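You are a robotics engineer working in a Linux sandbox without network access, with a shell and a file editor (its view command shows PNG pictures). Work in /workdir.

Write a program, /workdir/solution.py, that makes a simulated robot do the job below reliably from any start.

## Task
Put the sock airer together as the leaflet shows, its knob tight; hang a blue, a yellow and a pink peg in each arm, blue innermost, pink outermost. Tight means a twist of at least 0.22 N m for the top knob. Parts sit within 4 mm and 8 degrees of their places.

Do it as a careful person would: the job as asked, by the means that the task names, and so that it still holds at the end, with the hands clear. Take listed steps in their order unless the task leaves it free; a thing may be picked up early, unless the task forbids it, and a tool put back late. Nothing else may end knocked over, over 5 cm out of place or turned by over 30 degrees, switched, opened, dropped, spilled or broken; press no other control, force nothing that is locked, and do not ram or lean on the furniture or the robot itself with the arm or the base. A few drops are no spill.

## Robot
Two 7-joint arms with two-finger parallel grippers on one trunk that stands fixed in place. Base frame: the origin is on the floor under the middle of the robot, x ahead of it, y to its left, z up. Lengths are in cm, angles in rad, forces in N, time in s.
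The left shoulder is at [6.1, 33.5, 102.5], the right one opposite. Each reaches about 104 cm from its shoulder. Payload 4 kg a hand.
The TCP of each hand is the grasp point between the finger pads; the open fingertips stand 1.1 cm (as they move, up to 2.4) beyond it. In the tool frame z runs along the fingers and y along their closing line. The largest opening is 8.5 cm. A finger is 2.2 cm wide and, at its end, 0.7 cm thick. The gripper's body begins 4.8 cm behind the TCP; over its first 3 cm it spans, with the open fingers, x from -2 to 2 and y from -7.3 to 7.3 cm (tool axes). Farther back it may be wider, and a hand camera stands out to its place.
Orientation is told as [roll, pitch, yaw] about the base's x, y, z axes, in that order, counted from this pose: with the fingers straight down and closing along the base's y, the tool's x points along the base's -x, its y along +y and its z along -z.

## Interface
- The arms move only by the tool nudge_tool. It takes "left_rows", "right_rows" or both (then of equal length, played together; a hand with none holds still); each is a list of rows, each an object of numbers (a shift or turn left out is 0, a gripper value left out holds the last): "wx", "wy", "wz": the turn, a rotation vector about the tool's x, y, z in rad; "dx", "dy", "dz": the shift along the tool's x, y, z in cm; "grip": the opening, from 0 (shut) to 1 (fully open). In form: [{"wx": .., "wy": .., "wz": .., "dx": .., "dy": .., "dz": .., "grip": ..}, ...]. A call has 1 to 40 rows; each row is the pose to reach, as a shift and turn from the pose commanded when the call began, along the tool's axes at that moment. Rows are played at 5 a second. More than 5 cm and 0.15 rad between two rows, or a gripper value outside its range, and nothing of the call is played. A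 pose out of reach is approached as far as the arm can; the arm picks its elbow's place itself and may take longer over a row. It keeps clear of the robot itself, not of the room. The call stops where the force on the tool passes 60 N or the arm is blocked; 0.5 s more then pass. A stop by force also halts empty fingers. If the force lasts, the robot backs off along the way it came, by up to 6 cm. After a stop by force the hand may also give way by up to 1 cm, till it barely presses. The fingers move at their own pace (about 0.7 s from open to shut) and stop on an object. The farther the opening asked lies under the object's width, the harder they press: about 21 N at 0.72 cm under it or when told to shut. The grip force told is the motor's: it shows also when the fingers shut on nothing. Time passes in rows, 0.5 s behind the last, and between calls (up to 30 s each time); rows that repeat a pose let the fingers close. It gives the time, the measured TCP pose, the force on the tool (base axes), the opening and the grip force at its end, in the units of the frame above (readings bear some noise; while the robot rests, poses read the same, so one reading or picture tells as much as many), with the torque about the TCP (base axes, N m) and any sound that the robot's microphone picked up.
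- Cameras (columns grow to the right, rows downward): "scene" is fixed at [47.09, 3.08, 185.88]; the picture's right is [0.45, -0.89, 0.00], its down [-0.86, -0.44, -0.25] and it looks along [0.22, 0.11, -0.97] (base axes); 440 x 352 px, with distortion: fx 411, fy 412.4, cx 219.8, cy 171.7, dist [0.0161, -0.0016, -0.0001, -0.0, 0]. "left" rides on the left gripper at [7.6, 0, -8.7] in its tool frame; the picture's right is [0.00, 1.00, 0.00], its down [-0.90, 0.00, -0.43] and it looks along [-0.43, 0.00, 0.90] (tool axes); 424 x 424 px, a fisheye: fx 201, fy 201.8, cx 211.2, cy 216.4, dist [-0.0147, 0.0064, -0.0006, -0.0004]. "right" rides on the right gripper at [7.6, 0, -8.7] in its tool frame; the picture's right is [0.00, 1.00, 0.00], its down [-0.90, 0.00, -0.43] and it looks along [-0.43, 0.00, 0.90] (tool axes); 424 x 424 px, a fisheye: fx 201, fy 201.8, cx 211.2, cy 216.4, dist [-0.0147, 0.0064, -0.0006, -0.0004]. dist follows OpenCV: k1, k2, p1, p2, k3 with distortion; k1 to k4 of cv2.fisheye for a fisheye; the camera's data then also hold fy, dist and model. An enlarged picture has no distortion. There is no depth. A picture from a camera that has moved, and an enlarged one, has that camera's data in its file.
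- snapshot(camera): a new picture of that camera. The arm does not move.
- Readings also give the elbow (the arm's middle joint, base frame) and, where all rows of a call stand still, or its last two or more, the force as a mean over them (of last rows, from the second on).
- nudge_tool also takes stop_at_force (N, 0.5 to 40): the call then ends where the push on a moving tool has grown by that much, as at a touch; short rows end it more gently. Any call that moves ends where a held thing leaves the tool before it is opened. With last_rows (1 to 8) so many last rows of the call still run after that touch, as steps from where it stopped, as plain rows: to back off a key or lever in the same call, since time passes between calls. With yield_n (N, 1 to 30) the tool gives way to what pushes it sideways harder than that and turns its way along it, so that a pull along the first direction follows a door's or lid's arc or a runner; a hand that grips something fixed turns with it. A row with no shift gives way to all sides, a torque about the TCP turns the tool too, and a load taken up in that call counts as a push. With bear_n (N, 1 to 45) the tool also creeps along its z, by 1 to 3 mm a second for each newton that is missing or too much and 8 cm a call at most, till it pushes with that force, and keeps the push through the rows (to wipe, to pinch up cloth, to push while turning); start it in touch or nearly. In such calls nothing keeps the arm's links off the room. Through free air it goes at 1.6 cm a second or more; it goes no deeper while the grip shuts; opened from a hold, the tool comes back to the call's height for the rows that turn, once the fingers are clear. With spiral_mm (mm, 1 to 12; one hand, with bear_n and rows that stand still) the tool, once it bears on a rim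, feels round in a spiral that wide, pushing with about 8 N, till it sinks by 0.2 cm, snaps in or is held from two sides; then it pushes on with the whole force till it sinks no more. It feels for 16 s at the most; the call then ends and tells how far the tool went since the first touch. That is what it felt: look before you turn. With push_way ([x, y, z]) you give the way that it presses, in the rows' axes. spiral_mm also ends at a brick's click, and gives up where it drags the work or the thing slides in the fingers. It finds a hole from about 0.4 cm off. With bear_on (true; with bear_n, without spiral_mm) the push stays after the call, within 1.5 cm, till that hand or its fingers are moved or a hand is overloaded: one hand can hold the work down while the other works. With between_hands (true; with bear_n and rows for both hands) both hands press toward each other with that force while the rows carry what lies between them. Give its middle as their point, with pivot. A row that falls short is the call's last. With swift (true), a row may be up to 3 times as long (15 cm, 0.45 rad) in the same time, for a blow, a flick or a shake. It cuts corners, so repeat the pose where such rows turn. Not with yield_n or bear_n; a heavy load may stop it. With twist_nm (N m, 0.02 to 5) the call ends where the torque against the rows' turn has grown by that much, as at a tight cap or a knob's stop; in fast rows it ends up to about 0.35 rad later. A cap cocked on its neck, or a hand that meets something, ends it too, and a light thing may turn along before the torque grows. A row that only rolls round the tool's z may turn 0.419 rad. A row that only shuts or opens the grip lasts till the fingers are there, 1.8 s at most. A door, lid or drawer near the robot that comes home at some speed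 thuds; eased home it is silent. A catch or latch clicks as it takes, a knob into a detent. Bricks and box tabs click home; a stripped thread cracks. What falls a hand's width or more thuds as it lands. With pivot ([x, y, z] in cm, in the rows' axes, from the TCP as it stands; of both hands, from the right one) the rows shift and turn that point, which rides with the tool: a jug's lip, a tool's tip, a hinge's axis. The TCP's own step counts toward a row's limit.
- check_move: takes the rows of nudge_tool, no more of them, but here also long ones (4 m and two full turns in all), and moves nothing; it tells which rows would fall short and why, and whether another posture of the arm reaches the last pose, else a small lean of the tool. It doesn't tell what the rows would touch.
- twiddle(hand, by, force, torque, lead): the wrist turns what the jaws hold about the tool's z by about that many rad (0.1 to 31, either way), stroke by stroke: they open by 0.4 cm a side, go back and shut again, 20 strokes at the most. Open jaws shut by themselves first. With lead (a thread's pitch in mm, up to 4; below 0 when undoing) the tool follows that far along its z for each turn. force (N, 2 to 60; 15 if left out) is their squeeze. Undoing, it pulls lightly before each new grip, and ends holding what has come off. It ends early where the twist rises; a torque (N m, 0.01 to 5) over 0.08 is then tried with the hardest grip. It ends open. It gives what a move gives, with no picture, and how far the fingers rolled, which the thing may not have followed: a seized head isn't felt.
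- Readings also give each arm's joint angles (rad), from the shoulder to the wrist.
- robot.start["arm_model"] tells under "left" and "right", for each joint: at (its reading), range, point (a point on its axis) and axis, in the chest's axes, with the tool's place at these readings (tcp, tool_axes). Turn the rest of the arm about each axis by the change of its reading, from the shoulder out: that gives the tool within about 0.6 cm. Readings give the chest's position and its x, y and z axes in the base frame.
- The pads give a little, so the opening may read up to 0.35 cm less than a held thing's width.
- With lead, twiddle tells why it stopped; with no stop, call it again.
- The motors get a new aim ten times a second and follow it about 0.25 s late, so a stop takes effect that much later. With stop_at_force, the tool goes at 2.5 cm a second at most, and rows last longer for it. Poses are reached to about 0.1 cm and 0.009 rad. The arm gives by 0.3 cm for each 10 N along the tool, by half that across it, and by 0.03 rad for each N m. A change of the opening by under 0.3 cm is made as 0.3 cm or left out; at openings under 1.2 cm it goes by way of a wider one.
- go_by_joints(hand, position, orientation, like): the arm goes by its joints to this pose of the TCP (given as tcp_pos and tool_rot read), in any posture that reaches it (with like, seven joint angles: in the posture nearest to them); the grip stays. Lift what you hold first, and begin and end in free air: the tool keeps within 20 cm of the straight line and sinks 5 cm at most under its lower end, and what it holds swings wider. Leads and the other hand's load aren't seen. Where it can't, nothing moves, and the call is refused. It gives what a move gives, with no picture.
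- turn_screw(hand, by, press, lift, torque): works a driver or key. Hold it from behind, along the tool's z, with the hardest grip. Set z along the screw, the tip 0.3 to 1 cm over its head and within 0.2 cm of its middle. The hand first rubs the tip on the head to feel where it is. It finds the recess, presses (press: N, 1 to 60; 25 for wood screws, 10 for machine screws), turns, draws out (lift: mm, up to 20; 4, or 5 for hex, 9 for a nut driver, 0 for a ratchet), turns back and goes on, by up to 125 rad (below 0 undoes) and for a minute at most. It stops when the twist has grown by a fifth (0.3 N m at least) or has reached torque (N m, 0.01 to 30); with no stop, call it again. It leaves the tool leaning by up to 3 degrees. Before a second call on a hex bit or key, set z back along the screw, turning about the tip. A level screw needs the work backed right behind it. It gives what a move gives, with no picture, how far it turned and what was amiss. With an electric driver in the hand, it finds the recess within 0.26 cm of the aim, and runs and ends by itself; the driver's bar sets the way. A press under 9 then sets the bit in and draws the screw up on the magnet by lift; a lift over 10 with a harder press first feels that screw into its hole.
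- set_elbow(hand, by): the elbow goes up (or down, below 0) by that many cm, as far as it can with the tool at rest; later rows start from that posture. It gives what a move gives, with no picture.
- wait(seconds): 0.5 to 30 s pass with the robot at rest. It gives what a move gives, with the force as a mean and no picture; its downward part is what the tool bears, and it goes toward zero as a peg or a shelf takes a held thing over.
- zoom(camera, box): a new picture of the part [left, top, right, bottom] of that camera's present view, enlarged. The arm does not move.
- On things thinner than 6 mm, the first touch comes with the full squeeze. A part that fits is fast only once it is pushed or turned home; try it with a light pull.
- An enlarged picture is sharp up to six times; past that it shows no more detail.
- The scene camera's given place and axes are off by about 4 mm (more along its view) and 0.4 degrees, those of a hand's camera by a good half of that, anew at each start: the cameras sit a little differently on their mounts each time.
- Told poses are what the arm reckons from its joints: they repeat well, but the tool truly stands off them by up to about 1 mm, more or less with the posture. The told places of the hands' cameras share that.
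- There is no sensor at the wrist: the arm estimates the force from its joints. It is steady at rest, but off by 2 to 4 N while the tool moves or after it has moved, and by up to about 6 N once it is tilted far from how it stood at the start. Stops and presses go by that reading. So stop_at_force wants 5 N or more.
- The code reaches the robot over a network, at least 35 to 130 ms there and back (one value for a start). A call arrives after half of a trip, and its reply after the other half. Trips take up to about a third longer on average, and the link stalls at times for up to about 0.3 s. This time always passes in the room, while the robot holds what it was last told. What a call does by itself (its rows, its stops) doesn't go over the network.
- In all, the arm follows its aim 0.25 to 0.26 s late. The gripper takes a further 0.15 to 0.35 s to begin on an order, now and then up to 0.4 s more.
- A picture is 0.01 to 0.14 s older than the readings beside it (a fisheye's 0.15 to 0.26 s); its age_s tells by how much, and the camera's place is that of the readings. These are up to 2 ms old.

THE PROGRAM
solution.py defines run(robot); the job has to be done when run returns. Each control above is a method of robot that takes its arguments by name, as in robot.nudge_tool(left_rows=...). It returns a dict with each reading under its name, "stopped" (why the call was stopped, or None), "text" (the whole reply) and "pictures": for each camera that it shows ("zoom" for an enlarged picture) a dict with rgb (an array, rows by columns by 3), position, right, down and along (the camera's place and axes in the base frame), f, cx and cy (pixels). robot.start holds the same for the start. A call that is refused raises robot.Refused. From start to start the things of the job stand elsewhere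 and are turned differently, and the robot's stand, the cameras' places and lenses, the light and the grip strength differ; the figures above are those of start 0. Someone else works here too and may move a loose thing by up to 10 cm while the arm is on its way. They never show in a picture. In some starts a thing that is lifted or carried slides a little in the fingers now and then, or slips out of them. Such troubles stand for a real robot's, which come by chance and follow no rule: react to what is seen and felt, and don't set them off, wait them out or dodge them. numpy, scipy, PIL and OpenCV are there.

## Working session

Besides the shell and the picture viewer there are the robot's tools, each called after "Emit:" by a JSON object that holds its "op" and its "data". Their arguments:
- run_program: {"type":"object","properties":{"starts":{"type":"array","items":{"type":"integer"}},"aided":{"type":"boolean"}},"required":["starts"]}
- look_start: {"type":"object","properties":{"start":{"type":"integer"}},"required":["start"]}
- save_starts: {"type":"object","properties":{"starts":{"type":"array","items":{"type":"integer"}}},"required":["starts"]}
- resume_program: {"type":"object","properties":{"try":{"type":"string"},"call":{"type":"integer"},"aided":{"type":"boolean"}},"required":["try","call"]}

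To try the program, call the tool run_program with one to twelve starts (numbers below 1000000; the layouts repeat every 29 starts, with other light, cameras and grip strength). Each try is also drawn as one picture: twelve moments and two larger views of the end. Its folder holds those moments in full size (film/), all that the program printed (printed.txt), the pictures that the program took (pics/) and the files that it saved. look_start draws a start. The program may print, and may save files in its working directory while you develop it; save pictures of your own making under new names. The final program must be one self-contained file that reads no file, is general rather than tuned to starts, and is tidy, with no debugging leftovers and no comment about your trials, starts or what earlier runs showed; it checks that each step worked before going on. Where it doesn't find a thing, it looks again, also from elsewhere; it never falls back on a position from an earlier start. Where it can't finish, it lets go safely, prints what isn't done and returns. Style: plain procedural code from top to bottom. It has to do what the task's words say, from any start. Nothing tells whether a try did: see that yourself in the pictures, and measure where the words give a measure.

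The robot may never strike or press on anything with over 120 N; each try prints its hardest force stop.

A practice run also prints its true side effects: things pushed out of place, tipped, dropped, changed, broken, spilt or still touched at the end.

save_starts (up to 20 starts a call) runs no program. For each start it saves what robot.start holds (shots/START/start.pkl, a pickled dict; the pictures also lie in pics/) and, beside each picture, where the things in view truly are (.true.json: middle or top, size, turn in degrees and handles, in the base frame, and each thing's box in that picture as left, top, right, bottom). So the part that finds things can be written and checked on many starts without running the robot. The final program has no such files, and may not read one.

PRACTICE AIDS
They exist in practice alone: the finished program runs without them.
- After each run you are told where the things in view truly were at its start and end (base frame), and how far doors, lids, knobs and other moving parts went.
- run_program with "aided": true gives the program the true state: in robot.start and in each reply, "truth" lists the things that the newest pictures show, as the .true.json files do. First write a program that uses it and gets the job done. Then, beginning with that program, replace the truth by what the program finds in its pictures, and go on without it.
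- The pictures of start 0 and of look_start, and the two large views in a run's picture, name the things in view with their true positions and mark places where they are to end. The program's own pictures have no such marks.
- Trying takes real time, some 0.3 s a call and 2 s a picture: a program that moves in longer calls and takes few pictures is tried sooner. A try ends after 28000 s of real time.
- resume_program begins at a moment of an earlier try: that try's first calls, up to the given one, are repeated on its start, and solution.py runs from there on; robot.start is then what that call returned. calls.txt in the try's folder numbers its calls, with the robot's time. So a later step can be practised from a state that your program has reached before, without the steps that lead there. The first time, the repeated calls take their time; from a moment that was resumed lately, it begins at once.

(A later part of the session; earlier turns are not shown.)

```bash
cd /workdir && a=$(grep "left the left" runs/025_start4/log.txt | head -1 | awk '{print $1}'); dev/lg 025_start4 $((a-5)) 2000 200 | grep -v STEP | head -50; ls runs/025_start4 | tr '\n' ' '
```

```text
 403 874 press None left [-0. 0.05 0.02] F [-1.6 -0.2 -0.2] 
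 404 874 v100 loose left q0.75 e3.9 blue peg#6 [58.57 51.71 75.9] y-99.2 t0.1 ERR [-0.03 0.01 0.] y-0 t0
 407 878 v101 load left q0.67 e3.6 blue peg#6 [58.63 51.64 78.65] y-99.1 t0.1 ERR [0.03 0.04 -0.05] y-0 t-1
 407 878 way blue peg left cost 0.5 g0 at [-0.11 0.02 1.29] z [-0. 0. -1.] y [0. 1. 0.] hold 0.2
 408 881 ! row 9 the held thing left the tool; the commanded pose is now the measured one None [65.45, 45.27, 87.59] F [-1.9, -1.0, 1.1] M [-0.06, -0.24, 0.23]
 408 881 PRINT Trying again: the blue peg left the left hand.
 436 888 survey s102 scene cpu 14 missing []
 436 888 way blue peg right cost 1.9 g6 at [-0.51 0. 1.36] z [0.26 0. -0.97] y [0. 1. 0.] hold 0.3
 440 913 v103 loose right q0.72 e3.8 blue peg#8 [58.95 -25.05 75.9] y-89.5 t0.0
 444 920 press None left [-0.02 -0.01 -0.] F [0.8 1.7 0.6] 
 445 920 v104 loose right q0.63 e2.9 blue peg#8 [58.94 -25.09 75.9] y-89.8 t0.1
 448 924 v105 load right q0.70 e4.4 blue peg#8 [58.9 -25.14 78.63] y-89.7 t0.5
 448 924 way blue peg right cost 1.3 g0 at [-0.6 -0.01 1.49] z [0.27 -0. -0.96] y [-0. 1. -0.] hold 0.4
 452 935 v106 host right q0.86 e21.9 arm#18 [60.72 5.1 89.3] y-96.3 t0.1 ERR [0.02 -0. -0.] y-0 t0
 453 935 v107 load right q0.70 e4.4 blue peg#8 [60.8 7.03 94.98] y83.2 t0.1
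 457 942 press None left [0.05 -0.06 4.66] F [-1.8 1.2 1.4] off seat [0.04 -0.03 3.84]
 458 942 v108 load right q0.71 e4.1 blue peg#8 [60.96 6.9 92.9] y83.8 t0.1
 459 949 press None left [0.1 -0.07 1.42] F [0.4 2.4 1.3] off seat [0.16 -0.04 -0.23]
 461 949 v109 load right q0.58 e1.7 blue peg#8 [61.16 7.33 88.87] y83.8 t11.8
 464 953 v110 host right q0.84 e19.9 arm#18 [60.7 5.14 89.3] y-96.3 t0.0 ERR [-0. 0.04 0.] y-0 t0
 465 953 v111 seated right q0.63 e2.2 blue peg#8 [60.93 6.93 89.15] y-96.9 t0.0
 465 953 rise 0.05
 465 953 way blue peg left cost 1.9 g7 at [-0.51 0. 1.36] z [0.26 0. -0.97] y [-0. -1. -0.] hold 0.3
 472 974 v112 loose left q0.59 e1.9 blue peg#5 [58.95 -16.69 75.9] y-89.8 t0.0 ERR [0.05 0.01 -0.] y0 t0
 476 980 press None left [0. -0.03 -0.05] F [-0.6 -1.4 0.4] 
 477 980 v113 loose left q0.56 e1.9 blue peg#5 [58.95 -16.71 75.9] y-90.1 t0.0 ERR [0.05 -0.01 -0.] y-0 t0
 481 985 v114 load left q0.64 e2.2 blue peg#5 [58.91 -15.37 78.38] y-89.8 t23.0 ERR [0.01 1.33 -0.32] y0 t23
 481 985 way blue peg left cost 1.3 g0 at [-0.51 -0.02 1.37] z [0.26 -0. -0.97] y [-0. -1. 0.] hold 0.3
 484 992 v115 host left q0.86 e26.7 arm#17 [69.68 12.19 89.31] y-6.3 t0.2 ERR [0.08 -0.01 0.01] y-0 t0
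 485 992 v116 load left q0.58 e2.2 blue peg#5 [65.28 16.71 95.03] y-7.3 t0.3 ERR [-0.02 0.01 0.03] y-0 t-1
 488 997 v117 load left q0.60 e2.4 blue peg#5 [67.93 12.33 95.05] y-6.3 t0.5 ERR [0.03 0.03 -0.05] y-0 t0
 492 1004 press None left [0.13 -0.06 4.66] F [-0.7 0.9 -0.5] off seat [0.07 -0.06 3.77]
 493 1004 v118 load left q0.60 e2.3 blue peg#5 [67.89 12.36 92.87] y-5.9 t1.6 ERR [-0.11 0.06 -0.03] y0 t1
 493 1004 moved in hand [0.02 -0. 0.02] [0.02 -2.22 0.01] op 1.4
 494 1010 press None left [-0.01 -0.03 1.51] F [-0.3 -0.3 1.3] off seat [0.09 -0.09 -0.14]
 495 1010 v119 load left q0.60 e2.0 blue peg#5 [67.97 12.3 89.] y-5.9 t0.2 ERR [-0.03 0. -0.1] y0 t-1
 498 1014 v120 host left q0.79 e18.2 arm#17 [69.65 12.16 89.3] y-6.1 t0.1 ERR [0.05 0.06 -0.] y-0 t0
 499 1014 v121 seated left q0.68 e2.5 blue peg#5 [67.81 12.31 89.2] y-6.1 t0.3 ERR [0.01 0.01 0.1] y-0 t-1
 499 1014 rise 0.09
 499 1014 way blue peg left cost inf g0 at [-1.7 0. 0.84] z [0.87 0. -0.5] y [0. 1. 0.] hold 0.5
 507 1021 survey s122 left cpu 5 missing []
 507 1021 PRINT Trying again: no hand can take the blue peg.
 535 1032 survey s123 scene cpu 13 missing []
 535 1032 way blue peg left cost inf g0 at [-1.7 0. 0.84] z [0.87 0. -0.5] y [0. 1. 0.] hold 0.5
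 542 1055 survey s124 left cpu 4 missing []
 542 1055 PRINT Trying again: no hand can take the blue peg.
 572 1067 survey s125 scene cpu 13 missing []
 572 1067 way blue peg left cost inf g0 at [-1.7 0. 0.84] z [0.87 0. -0.5] y [0. 1. 0.] hold 0.5
 581 1091 survey s126 left cpu 4 missing []
 581 1091 PRINT Trying again: no hand can take the blue peg.
calls.txt film film.png log.txt printed.txt s1.jpg s102.jpg s122.jpg s123.jpg s124.jpg s125.jpg s126.jpg s127.jpg s129.jpg s130.jpg s131.jpg s132.jpg s134.jpg s135.jpg s136.jpg s137.jpg s2.jpg s3.jpg solution.py z.pkl 
```

```bash
cd /workdir && grep -E "PRINT|STEP" runs/025_start86/log.txt | cut -c1-80 | head -24; a=$(grep "hub is not where it was put" runs/025_start86/log.txt | head -1 | awk '{print $1}'); dev/lg 025_start86 $((a-8)) $((a+1)) 200;  a=$(grep "taken anew" runs/025_start86/log.txt | head -1 | awk '{print $1}'); dev/lg 025_start86 $((a-125)) $((a+1)) 200 | grep -v " way "
```

```text
  54     84 STEP 0 foot 1 real 652 cpu 148
  73    150 STEP 1 post 1 real 707 cpu 153
  96    187 STEP 2 hub 1 real 754 cpu 158
 127    245 STEP 3 arm 4 real 828 cpu 167
 160    306 STEP 4 arm 3 real 912 cpu 178
 191    362 STEP 5 arm 2 real 990 cpu 188
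 237    436 STEP 6 arm 1 real 1088 cpu 203
 256    476 PRINT Trying again: the hub is not where it was put.
 284    485 STEP 7 arm 1 real 1178 cpu 228
 352    632 STEP 8 knob 1 real 1370 cpu 245
 467    814 PRINT Trying again: the knob has to be taken anew.
 495    821 STEP 9 knob 1 real 1657 cpu 287
 596   1173 STEP 10 blue peg 4 real 2061 cpu 305
 627   1222 STEP 11 blue peg 3 real 2123 cpu 310
 656   1267 STEP 12 blue peg 2 real 2186 cpu 315
 671   1310 PRINT Trying again: the blue peg is not where it was.
 699   1317 STEP 13 blue peg 2 real 2245 cpu 332
 712   1355 PRINT Trying again: the blue peg is not where it was.
 742   1363 STEP 14 blue peg 2 real 2299 cpu 350
 747   1390 PRINT Trying again: the blue peg is not where it was.
 775   1398 STEP 15 blue peg 2 real 2351 cpu 371
 782   1434 PRINT Trying again: the blue peg is not where it was.
 815   1450 STEP 16 blue peg 2 real 2407 cpu 389
 829   1500 PRINT Trying again: the blue peg is not where it was.
 248 461 v62 loose right q0.34 e0.5 arm#20 [91.14 -24.78 73.12] y50.8 t16.8 ERR [-0.26 -0.28 0.02] y-0 t-0
 252 466 v63 load right q0.41 e3.0 arm#20 [92.21 -25.76 74.8] y33.1 t15.9 ERR [0.21 -0.66 -0.2] y-6 t2
 253 466 v64 tenon right q0.49 e3.7 arm#20 [92.04 -25.91 74.85] y33.3 t16.0 ERR [0.04 -0.81 -0.15] y-6 t2
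 253 466 rolled by -2.7
 253 466 way arm right cost 2.9 g0 at [-6.06 -0.06 2.2] z [0.7 0.05 -0.71] y [-0. 1. 0.06] hold 4.1
 253 466 route right n [18, 53, 5] room 1.4 (1.5 1.4) strain [inf, 1.5, 1.5] cpu 0.6
 256 476 v65 host right q0.37 e1.8 hub#4 [67.04 11.61 88.79] y-178.9 t0.3 ERR [0.14 -0.19 -0.01] y-1 t-2
 256 476 PRINT Trying again: the hub is not where it was put.
 344 623 press None left [0.03 0.04 -0.05] F [0.3 0. -1.6] off seat [-0.09 0.08 1.19]
 345 623 v81 load right q0.82 e21.6 arm#20 [66.64 19.64 90.53] y92.0 t0.3 ERR [0.04 -0.06 -0.17] y-0 t-1
 347 628 press None left [0.08 0.24 0.8] F [0.1 -0.1 1.7] off seat [-0.03 0.28 -0.36]
 348 628 v82 load right q0.78 e19.7 arm#20 [66.7 19.81 88.86] y92.0 t1.6 ERR [0.1 -0.09 -0.24] y-0 t-0
 348 628 moved in hand [0.01 -0. -0.01] [-0.02 -2.18 0.02] op 2.2
 351 632 v83 host right q0.43 e3.1 hub#4 [66.93 11.83 88.8] y-179.2 t0.2 ERR [0.03 -0.17 -0.] y-1 t0
 352 632 v84 seated right q0.87 e23.6 arm#20 [66.67 19.84 89.06] y91.9 t0.3 ERR [0.07 -0.16 -0.14] y-0 t-1
 352 632 rise 0.00
 352 632 STEP 8 knob 1 real 1370 cpu 245
 356 642 v85 loose right q0.47 e1.4 knob#21 [79.06 -28.65 74.33] y-141.0 t179.3
 360 650 press None left [0.03 0.05 -0.05] F [0.8 0.8 -0.5] 
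 361 650 v86 loose right q0.56 e3.3 knob#21 [79.01 -28.69 74.3] y-141.7 t177.2
 364 654 v87 load right q0.62 e5.0 knob#21 [79.02 -28.72 76.3] y-141.7 t177.8
 367 662 v88 load right q0.66 e6.0 knob#21 [76.1 -0.38 102.71] y-177.5 t82.9
 367 662 moved in hand [0.03 -0. 0.02] [0. -2.67 -0.01] op 4.03
 371 672 v89 load left q0.74 e4.9 knob#21 [76.11 -0.26 102.82] y-178.2 t83.6
 371 672 moved in hand [-0.12 -0.04 0.16] [-0.36 0.85 -0.42] op 4.97
 375 680 press None left [0.01 0.02 -0.] F [-0.3 -0.7 0.] 
 376 680 v90 load left q0.68 e4.9 knob#21 [76.08 -0.31 102.8] y179.8 t84.2
 382 692 v91 load left q0.71 e6.5 knob#21 [76.04 -0.34 102.8] y179.4 t83.7
 385 699 v92 host left q0.70 e9.7 hub#4 [66.93 11.94 88.81] y-178.1 t0.1 ERR [0.03 -0.06 0.01] y-0 t0
 386 699 v93 load left q0.63 e5.2 knob#21 [65.7 13.96 93.38] y-119.4 t0.3
 390 706 press None left [0.05 -0.05 3.23] F [-3.2 0. 1.6] off seat [-0.01 -0.03 2.02]
 391 706 v94 load left q0.64 e5.4 knob#21 [66.91 11.91 92.72] y-118.3 t0.4
 395 712 v95 host left q0.72 e9.7 hub#4 [66.91 11.94 88.8] y-178.4 t0.1 ERR [0.01 0.04 0.] y-0 t0
 396 712 v96 load left q0.64 e5.4 knob#21 [64.69 13.27 93.43] y-118.2 t0.3
 400 719 press None left [-0.05 -0.06 3.21] F [-3. 0.1 1.1] off seat [-0.06 0.01 2.02]
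 401 719 v97 load left q0.66 e5.7 knob#21 [66.85 11.95 92.72] y-118.6 t0.2
 405 725 v98 host left q0.71 e9.5 hub#4 [66.94 11.96 88.81] y-178.5 t0.1 ERR [0.04 0.06 0.01] y-0 t0
 406 725 v99 load left q0.63 e5.2 knob#21 [64.76 13.22 93.37] y-118.7 t0.2
 410 732 press None left [0.03 0.05 3.1] F [-2.5 -0.9 0.4] off seat [0.05 -0.08 1.99]
 411 732 v100 load left q0.69 e6.1 knob#21 [67. 11.87 92.7] y-118.7 t0.6
 415 738 v101 host left q0.69 e9.3 hub#4 [66.92 11.97 88.81] y-178.4 t0.1 ERR [0.02 -0.03 0.01] y-0 t0
 416 738 v102 load left q0.64 e5.3 knob#21 [64.74 13.19 93.4] y-118.3 t0.6
 420 745 press None left [-0.04 -0. 3.19] F [-1.9 -0.4 1.6] off seat [0.09 0.13 2.02]
 421 745 v103 load left q0.67 e5.9 knob#21 [67.01 12.09 92.72] y-118.3 t0.2
 425 751 v104 host left q0.70 e9.3 hub#4 [66.99 11.98 88.8] y-178.6 t0.2 ERR [-0.01 -0.02 0.] y-1 t0
 426 751 v105 load left q0.65 e5.4 knob#21 [65.72 14.18 93.4] y-118.4 t0.4
 430 758 press None left [0.11 0.03 3.21] F [-1.7 -0.5 1.5] off seat [-0.04 -0.02 2.03]
 431 758 v106 load left q0.65 e5.6 knob#21 [66.95 11.95 92.73] y-118.7 t0.1
 435 764 v107 host left q0.70 e9.0 hub#4 [66.93 12. 88.81] y-178.6 t0.2 ERR [0.03 0. 0.01] y-1 t0
 436 764 v108 load left q0.64 e5.4 knob#21 [65.81 14.17 93.49] y-118.7 t0.4
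 440 771 press None left [0.05 0. 3.17] F [-2.4 0.2 0.] off seat [0.2 -0.12 2.04]
 441 771 v109 load left q0.66 e5.6 knob#21 [67.12 11.88 92.73] y-118.7 t0.3
 445 778 v110 host left q0.66 e8.4 hub#4 [66.91 11.95 88.8] y-178.8 t0.2 ERR [0.01 0.05 0.] y-1 t0
 446 778 v111 load left q0.66 e5.6 knob#21 [65.67 14.13 93.44] y-118.3 t0.2
 450 784 press None left [0.04 0. 3.2] F [-1.9 0. 3.1] off seat [0.03 0.23 2.03]
 451 784 v112 load left q0.65 e5.6 knob#21 [66.94 12.18 92.71] y-118.8 t0.2
 455 791 v113 host left q0.67 e8.6 hub#4 [66.92 11.96 88.8] y-178.6 t0.3 ERR [0.02 -0.04 -0.] y-1 t0
 456 791 v114 load left q0.65 e5.5 knob#21 [65.68 14.14 93.39] y-118.7 t0.2
 460 798 press None left [0.07 -0.09 3.22] F [-2.5 -0.4 1.] off seat [-0.03 -0.26 2.06]
 461 798 v115 load left q0.68 e6.0 knob#21 [66.9 11.69 92.74] y-118.8 t0.3
 465 811 press None left [0.11 0. 1.58] F [-2.4 -1.1 1.7] off seat [18.13 36.43 -17.12]
 467 814 PRINT Trying again: the knob has to be taken anew.
```

```bash
cd /workdir && wc -l src/* && cat src/70_act*
```

```text
  163 src/00_head.py
   47 src/10_models.py
  114 src/12_parts.py
  171 src/20_fit.py
  279 src/30_robot.py
  290 src/40_survey.py
  279 src/50_plan.py
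  219 src/60_move.py
  451 src/70_act.py
 2013 total
# ---------------------------------------------------------------- taking and passing parts

def holder_of(part):
    return next(hand for hand, load in state["load"].items() if load and load["part"] is part)


def squared(kind, hold, way, width):
    """How a part lies in the tool's frame once the pads have pressed it flat and to the middle."""
    closing = hold[1, :3]
    face = np.sign(closing) * (np.abs(closing) == np.abs(closing).max())
    if kind == "knob" or (kind == "arm" and width > 2):
        face = unit(closing * ((1, 1, 0) if kind == "knob" else (0, 1, 1)))
    hold = turned_about(pose((fingertip(width) - 0.7) * Z), turn_onto(hold[:3, :3] @ face, Y), hold)
    return shifted(hold, -apply(hold @ way, (fingertip(width) - 0.7) * Z)[1] * Y)


def inspect(hand, part):
    measure_load(hand, part)
    if part["kind"] == "arm":
        measure_tenon(hand, part)


def let_go(hand, room=FINGER_ROOM, distance=4.0):
    state["load"][hand] = None
    grip(hand, reading(hand, "opening") + room)
    state["aim"][hand] = tool(hand)
    withdraw(hand, distance)


def close_on(hand, part, grasp, measure):
    """From just before a grasp, goes in, makes sure that the part is still there, and shuts the fingers."""
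    table = state["grasps"][part["kind"]]
    way, width = table["poses"][grasp], table["widths"][grasp]
    try:
        settle(hand, part["pose"] @ way @ pose(-3.5 * Z))
        press(hand, state["aim"][hand] @ pose(3.5 * Z), 8)
        measure(hand, part)
        distance, angle = apart(part["pose"] @ way, tool(hand))
        if distance > 0.6 or angle > 0.25:
            raise Setback(f"the {hand} hand did not get round the {part['name']}")
        grip(hand, 0)
        if abs(reading(hand, "opening") - width + 0.1) > 0.45:
            grip(hand, max(width, reading(hand, "opening")) + FINGER_ROOM)
            raise Setback(f"the {hand} hand did not get hold of the {part['name']}")
    except Setback:
        part["shunned"] += 4.0 * (np.abs(table["poses"] - way).max((1, 2)) < 0.7)
        withdraw(hand, 6)
        raise
    hold = squared(part["kind"], inverse(tool(hand)) @ part["pose"], way, width)
    state["load"][hand] = {"part": part, "width": width, "hold": hold}
    part["status"] = "held"


def take(part, where):
    """Takes hold of a loose part by a grasp from which it can be brought to that pose, and tells by which hand."""
    kind, table = part["kind"], state["grasps"][part["kind"]]
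    for _ in range(3):
        planned, way = part["pose"], best_way(part, where, table, picking_costs(part))
        if not np.isfinite(way["cost"]):
            overlook(min(HANDS, key=lambda one: length(planned[:3, 3] - SHOULDER[one])), planned[:3, 3])
            raise Setback(f"no hand can take the {part['name']}")
        hand, grasp = way["hand"], way["grasp"]
        park(OTHER[hand])
        travel(hand, drawn_in(hand, planned @ table["poses"][grasp] @ HOVER))
        grip(hand, table["openings"][grasp])
        measure_loose(hand, part)
        distance, angle = apart(planned, part["pose"])
        if distance < 0.4 and angle < 0.1:
            break
    close_on(hand, part, grasp, measure_loose)
    return hand


def pick_up(part, where):
    hand = take(part, where)
    slide(hand, drawn_in(hand, shifted(state["aim"][hand], (2.8 if part["standing"] else 2.0) * Z)), 0.4)
    inspect(hand, part)


def present_grasp(part):
    """The grasp by which a part is held, as a table of one."""
    load = state["load"][holder_of(part)]
    return grasp_table(part["kind"], [(inverse(load["hold"]), load["width"], load["width"] + FINGER_ROOM, 0.0)])


def hand_over(part, way):
    giver = holder_of(part)
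    taker, table = OTHER[giver], state["grasps"][part["kind"]]
    travel(giver, way["meeting"] @ inverse(state["load"][giver]["hold"]))
    measure_load(giver, part)
    grip(taker, table["openings"][way["taken"]])
    travel(taker, part["pose"] @ table["poses"][way["taken"]] @ HOVER)
    measure_load(taker, part)
    close_on(taker, part, way["taken"], measure_load)
    let_go(giver, distance=7.0)
    park(giver)
    inspect(taker, part)


def put_down(part):
    """Lowers a held part onto a free spot of a board, as flat as may be, and lets it go."""
    hand, solids = holder_of(part), obstacles(part)
    body, middle = body_of(hand), state["load"][hand]["hold"] @ pose(SHAPES[part["kind"]]["middle"])
    turns = [facing(0 * Z, heading * DEG, lean * DEG) @ spin(roll * DEG)
             for heading in range(0, 360, 30) for lean in (0, 25, 50) for roll in range(0, 360 if lean else 1, 90)]
    turns = np.array([shifted(one, Z * (BOARD - corners(placed(one, body))[..., 2].min())) for one in turns])
    poses = np.concatenate([shifted(turns, apply(board["pose"], (x, y, 0)) * (1, 1, 0))
                            for board in state["things"][:2] for x in range(-9, 10, 3) for y in range(9, 25, 3)])
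    costs = strain(hand, poses) + (poses @ middle)[:, 2, 3] + poses[:, 2, 2]
    likely = np.argsort(costs)[:1500]
    upright = solids[corners(solids)[..., 2].max(1) > BOARD + 0.1]
    room = gaps(placed(poses[likely], body), upright, 4.0).reshape(len(likely), -1).min(1)
    best = poses[likely[np.argmin(costs[likely] + 0.6 * (4 - room) ** 2)]]
    park(OTHER[hand])
    travel(hand, shifted(best, 3 * Z))
    press(hand, shifted(best, -1.2 * Z), 6, 0.2)
    lose(part)
    let_go(hand, 3.0)


# ---------------------------------------------------------------- fitting parts

TOUCH = 7
# For each kind of part: the push that takes it home, the height above home under which it stays in
# by itself, and the point of it that ends where it first met its host.
PUSH = {"post": 14, "hub": 24, "arm": 12, "blue peg": 17, "yellow peg": 17, "pink peg": 14}
SECURE = {"post": 1.2, "hub": 1.3, "arm": 0.9, "knob": 1.08, "peg": 3.5}
MOUTH = {"post": 3 * Z, "hub": 0.5 * Z, "arm": TENON * X - 0.4 * Z, "knob": 1.4 * Z, "peg": -1.4 * Z}
# Where the fingertips may press on each kind of part, and how far apart.
CROWNS = {"post": (17.9 * Z, 0.0), "hub": (1.1 * Z, 3.0), "arm": (TENON * X + 0.4 * Z, 0.0), "peg": (0 * Z, 0.0)}
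HOME = 0.35
TIGHT = 0.3


def place_foot(seat, foot):
    """Slides the foot, which is too heavy for a stretched arm to lift, to where both hands reach the airer well."""
    site = building_site(foot)
    site = min((site @ spin(k * np.pi / 2) for k in range(4)), key=lambda one: apart(one, foot["pose"])[1])
    distance, angle = apart(site, foot["pose"])
    if distance > 1 or angle > 0.1:
        hand = take(foot, site)
        start, goal = state["aim"][hand], site @ inverse(state["load"][hand]["hold"])
        eased = [shifted(one, 0.6 * Z) for one in [start] * 3 + steps(start, goal, 1.0)]
        follow(hand, eased + steps(eased[-1], goal, 0.25) + [goal])
        foot.update(pose=laid("foot", foot["pose"][:3, 3], levelled("foot", foot["pose"])[:3, :3]), status="loose")
        let_go(hand)
        measure_loose(hand, foot)
    foot["status"] = "fitted"
    seat.update(part=foot, done=True)


def vantage(hand, part, seat, over):
    """Of some tool poses near this one, that from which the camera sees most round the seat's mouth."""
    model, pieces = host_shape(seat)
    mouth = apply(seat_pose(seat), MOUTH[part["kind"]])
    others, solids = solids_of(present_but(part, *pieces), "core"), obstacles()

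    def merit(offset):
        where = shifted(over, offset)
        eye = where @ state["mount"][hand]
        glance = turn_onto(Z, unit(apply(inverse(eye), mouth)))
        screens = placed(where, np.r_[finger_screens(reading(hand, "opening")), body_of(hand)[14:]])
        view = blank_view(eye @ pose(rotation=turn(glance)), np.r_[others, grown(screens, 0.15)])
        points, *_, lengths = visible_edges(model, pieces[0]["pose"], view)
        shown = np.log(lengths @ np.exp(-(length(apply(pieces[0]["pose"], points) - mouth) / 5) ** 2) + 0.01)
        room = clearance(placed(where, body_of(hand)), solids, 1.0)
        trouble = 0.1 * length(offset) + 0.1 * strain(hand, where) + exposure(where)
        return shown + 2 * room - trouble - 5 * max(length(glance) - 0.7, 0)

    offsets = [rise * Z + radius * turn(Z * k * np.pi / 6) @ X
               for rise in (0, 2.5) for radius in (0, 2.5, 5, 7.5, 10) for k in range(12 if radius else 1)]
    return shifted(over, max(offsets, key=merit))


def height_held(part, seat):
    """How far a held part is above its place."""
    mouth = MOUTH[part["kind"]]
    return apply(part["pose"], mouth)[2] - apply(seat_pose(seat), mouth)[2]


def askew(part, seat):
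    """Whether a part leans too much to be in its seat; a peg's lean is hard to see from above."""
    return part["pose"][:3, 2] @ seat_pose(seat)[:3, 2] < np.cos((30 if part["kind"] == "peg" else 8) * DEG)


def push(part, seat, force, farthest=np.inf):
    """Pushes a held part down toward its place, and looks whether it has shifted in the fingers."""
    hand, depth = holder_of(part), min(max(height_held(part, seat), 0) + 0.3 + GIVE * force, farthest)
    press(hand, shifted(state["aim"][hand], -depth * Z), force, max(depth / 38, 0.2))
    measure_load(hand, part)


def work_in(part, seat):
    """Pushes a part home that has found its way in; where it sticks, rocks it and keeps each lean that helps."""
    hand, force = holder_of(part), PUSH[part["name"]]
    mouth, began = seat_pose(seat) @ pose(MOUTH[part["kind"]]), tool(hand)[:3, 3]
    push(part, seat, force)
    for count, lean in enumerate(angle * axis for angle in (0.035, 0.07) for axis in (Y, X, -X, -Y)):
        before = height_held(part, seat)
        if before < HOME or askew(part, seat):
            return
        drift = (tool(hand)[:3, 3] - began) * (1, 1, 0)
        aim = shifted(state["aim"][hand], -unit(drift) * max(length(drift) - 0.8, 0))
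        follow(hand, [turned_about(mouth, lean, aim)] * 2)
        push(part, seat, force + 0.5 * count)
        if height_held(part, seat) > max(before - 0.2, HOME):
            follow(hand, [turned_about(mouth, -lean, state["aim"][hand])] * 2)


def push_in(part, seat, position, misses):
    """Brings a held part over its seat and pushes it in; after misses it aims a little aside."""
    hand, kind = holder_of(part), part["kind"]

    def tool_at(height):
        return shifted(like_poses(kind, seat_pose(seat))[position], height * Z) @ inverse(state["load"][hand]["hold"])

    travel(hand, vantage(hand, part, seat, tool_at(ENTRY[kind] + 1.3)))
    measure_host(hand, seat)
    (inspect if misses else measure_load)(hand, part)
    if apart(tool_at(0), tool(hand))[1] > 0.25:
        return False
    if apart(tool_at(ENTRY[kind] + 1.3), tool(hand))[0] > 3:
        travel(hand, tool_at(ENTRY[kind] + 1.3))
        measure_load(hand, part)
    aside = 0.08 * np.sqrt(misses) * turn(2.4 * misses * Z) @ X
    settle(hand, shifted(tool_at(ENTRY[kind] + 0.5), aside))
    over = state["aim"][hand]
    # An arm that lands on the rim swings between the pads before the push is felt, so it goes only a short way.
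    push(part, seat, TOUCH, 1.25 if kind == "arm" else np.inf)
    if kind != "knob" and 0.15 < height_held(part, seat) < ENTRY[kind] - 0.35 and not askew(part, seat):
        work_in(part, seat)
    if -0.7 < height_held(part, seat) < SECURE[kind] and not askew(part, seat):
        return True
    slide(hand, shifted(over, 0.5 * Z), 0.4)
    return False


def fit_held(part, seat):
    """Gets a held part into its seat, passing it from hand to hand if need be."""
    misses = 0
    for _ in range(9):
        hand = holder_of(part)
        so_far = np.array([[0 if one == hand else np.inf] for one in HANDS])
        way = best_way(part, seat_pose(seat), present_grasp(part), so_far)
        if not np.isfinite(way["cost"]):
            break
        if way["meeting"] is not None:
            hand_over(part, way)
        elif push_in(part, seat, way["position"], misses):
            part.update(status="fitted", host=seat["host"]["part"])
            seat["part"] = part
            let_go(hand)
            return hand
        else:
            misses += 1
    put_down(part)
    raise Setback(f"the {part['name']} has to be taken anew")


def tamp(part, seat):
    """Presses on a part with the fingertips, and tells by touch how far it stands above its place."""
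    kind = part["kind"]
    crown, opening = CROWNS[kind]
    ways = [fan(crown, turn(Z * angle * DEG) @ X, -Z, opening, [0.0], 30, room=0) for angle in range(0, 180, 30)]
    table = grasp_table(kind, sum(ways, []))
    costs = stance_costs(table, seat_pose(seat), obstacles(part), table["seating"], 5)
    side, best = np.unravel_index(costs.argmin(), costs.shape)
    hand, way, force = HANDS[side], table["poses"][best], 1.25 * PUSH[part["name"]]
    park(OTHER[hand])
    travel(hand, drawn_in(hand, shifted(seat_pose(seat) @ way, (SECURE[kind] + 2.5) * Z)))
    grip(hand, 6.0)
    measure_host(hand, seat)
    grip(hand, opening)
    home = seat_pose(seat) @ way
    settle(hand, shifted(home, (SECURE[kind] + 1) * Z))
    over = state["aim"][hand]
    press(hand, shifted(home, -(0.3 + GIVE * force) * Z), force, 0.2)
    rise = tool(hand)[2, 3] - home[2, 3]
    slide(hand, over, 1.0)
    return rise


def check_home(hand, part, seat):
    """Makes sure that a part sits all the way down; hand is that which has just let it go, if any."""
    if hand and height_held(part, seat) < HOME and height_in_seat(hand, part, seat) < 0.9:
        return
    rise = tamp(part, seat)
    if rise < -0.7:
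        lose(part)
    if not -0.7 <= rise <= HOME:
        raise Setback(f"the {part['name']} is not in its place")


def on_knob(hand, knob):
    """The upright tool pose that holds the knob's flanks, with the wrist wound back."""
    point = knob["pose"][:3, 3] + Z * (0.4 + fingertip(4.05))
    return facing(point, heading_of(hand, point)) @ spin(-1.8)


def roll(hand, angle, count, **options):
    """Rolls the tool; tells whether the twist rose to that of a tight knob."""
    rows = [{"wz": angle * (k + 1) / count} for k in range(count)]
    stopped = call("nudge_tool", **{f"{hand}_rows": rows}, twist_nm=TIGHT, **options)["stopped"]
    return "torque" in (stopped or "")


def tighten(knob, seat):
    """Screws the knob down until a slow turn meets the twist wanted."""
    hand = min(HANDS, key=lambda one: strain(one, shifted(on_knob(one, knob), 2 * Z)))
    park(OTHER[hand])
    for _ in range(8):
        grip(hand, 6.0)
        travel(hand, drawn_in(hand, shifted(on_knob(hand, knob), 3.5 * Z)))
        rise = height_in_seat(hand, knob, seat)
        if np.isinf(rise):
            not_found(knob)
        knob["pose"] = seat_pose(seat) @ pose(rise * Z)
        settle(hand, shifted(on_knob(hand, knob), 2 * Z))
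        settle(hand, on_knob(hand, knob))
        grip(hand, 0)
        if rise > 0.55:
            roll(hand, 3.6, 24, bear_n=8)
        resisted = "twist" in (call("twiddle", hand=hand, by=31, lead=1.25, torque=TIGHT)["stopped"] or "")
        if resisted:
            grip(hand, 0)
        tight = resisted and roll(hand, 0.6, 30)
        let_go(hand)
        slide(hand, state["aim"][hand] @ spin(-0.6 * SIDE[hand] * reading(hand, "joint angles")[6]))
        if tight and height_in_seat(hand, knob, seat) < HOME:
            return
    raise Setback("the knob is not tight")


def do_step(seats):
    """Fills one of several like seats, and checks it."""
    name = seats[0]["name"]
    parts = things("held") or [thing for thing in things("loose") if thing["name"] == name]
    hand, seat = None, next((seat for seat in seats if seat["part"]), None)
    if not seat and not parts:
        raise Setback(f"no {name} is to be seen")
    if name == "foot":
        return place_foot(seats[0], parts[0])
    if not seat:
        part = parts[0]
        if part["status"] == "loose":
            part, part["seat"] = next_pair(parts, seats)
            pick_up(part, seat_pose(part["seat"]))
        seat = part["seat"]
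        hand = fit_held(part, seat)
    if name == "knob":
        tighten(seat["part"], seat)
    else:
        check_home(hand, seat["part"], seat)
    seat["part"]["pose"], seat["done"] = seat_pose(seat), True


# ---------------------------------------------------------------- the job

LEEWAYS = (0.0, 0.06, -0.05)


def look_around(name, attempt):
    """Takes the hands out of the way and surveys the table; a missing part is also sought from nearby."""
    leeway = LEEWAYS[(attempt - 1) % len(LEEWAYS)]
    for hand in HANDS:
        if state["load"][hand]:
            travel(hand, viewpoint(hand, apply(bench_frame(), (-28 * SIDE[hand], 10, 0))))
        else:
            park(hand, (85 - 25 * (attempt % 2 == 0)) * DEG)
    survey(look("scene", table_middle(), 70, 14), leeway)
    for hand, x, y in itertools.product(HANDS, (28, 8), (8, 26)):
        if missing(name) and not things("held"):
            overlook(hand, apply(bench_frame(), (-x * SIDE[hand], y, 0)), leeway)


def get_ready():
    """Finds all things and makes the three cameras agree."""
    list_things()
    for hand in HANDS:
        if not swing_over(hand, rest_pose(hand)):
            glide(hand, thinned(sweep(hand, state["aim"][hand], rest_pose(hand))))
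    scene = look("scene", table_middle(), 70, 14)
    balance(scene, 0.4)
    for leeway in (0, -0.04, 0.04, -0.08, 0.08, -0.12):
        seek(missing("board"), scene, leeway)
        if not missing("board"):
            break
    else:
        raise Setback("the boards with the parts are not to be seen")
    survey(scene)
    boards = sorted(things("loose", kind="board"), key=lambda board: (inverse(bench_frame()) @ board["pose"])[0, 3])
    for hand, board in zip(HANDS, boards):
        if not any(align_by_fingers(hand, apply(board["pose"], spot)) for spot in ((0, 14, 0), (0, 24, 0), (12, 20, 0))):
            raise Setback(f"the {hand} camera does not show its fingers")
        overlook(hand, apply(board["pose"], (0, 12, 0)))
    model = joined([(SHAPES["board"], board["pose"]) for board in boards])
    align(scene, model, np.eye(4), 2.0, (0.6, 0.6, 1.0, 0.01, 0.01, 0.01))
    for post in things("loose", kind="post"):
        if post["standing"]:
            add_thing("stand", "brown", post["pose"], "fixed")


def undone():
    return [seat for seat in state["seats"] if not seat["done"]]


def build():
    """Fills the seats in their order, looking again after each setback."""
    in_a_row, in_all = 0, 0
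    while undone() and in_a_row < 8 and in_all < 40:
        name = undone()[0]["name"]
        try:
            for part in things("held"):
                if part["name"] != name or in_a_row % 3 == 0:
                    put_down(part)
            if in_a_row:
                look_around(name, in_a_row)
            do_step([seat for seat in undone() if seat["name"] == name])
            in_a_row = 0
        except Setback as trouble:
            print(f"Trying again: {trouble}.")
            in_a_row, in_all = in_a_row + 1, in_all + 1


def clear_away():
    """Lays down what is still held, and takes the hands away from the airer."""
    for part in things("held"):
        put_down(part)
    for hand in HANDS:
        park(hand)


def succeeds(stage):
    for _ in range(3):
        try:
            stage()
            return True
        except Setback as trouble:
            print(f"Trying again: {trouble}.")
    return False


def run(robot):
    wake(robot)
    state["grasps"] = {kind: grasp_table(kind, grasp_list(kind)) for kind in SYMMETRY}
    state["seats"] = list_seats()
    if succeeds(get_ready):
        build()
        succeeds(clear_away)
    left_over = [seat["name"] for seat in undone()]
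    print("Not done: " + ", ".join(left_over) if left_over else "The sock airer is complete.")
```

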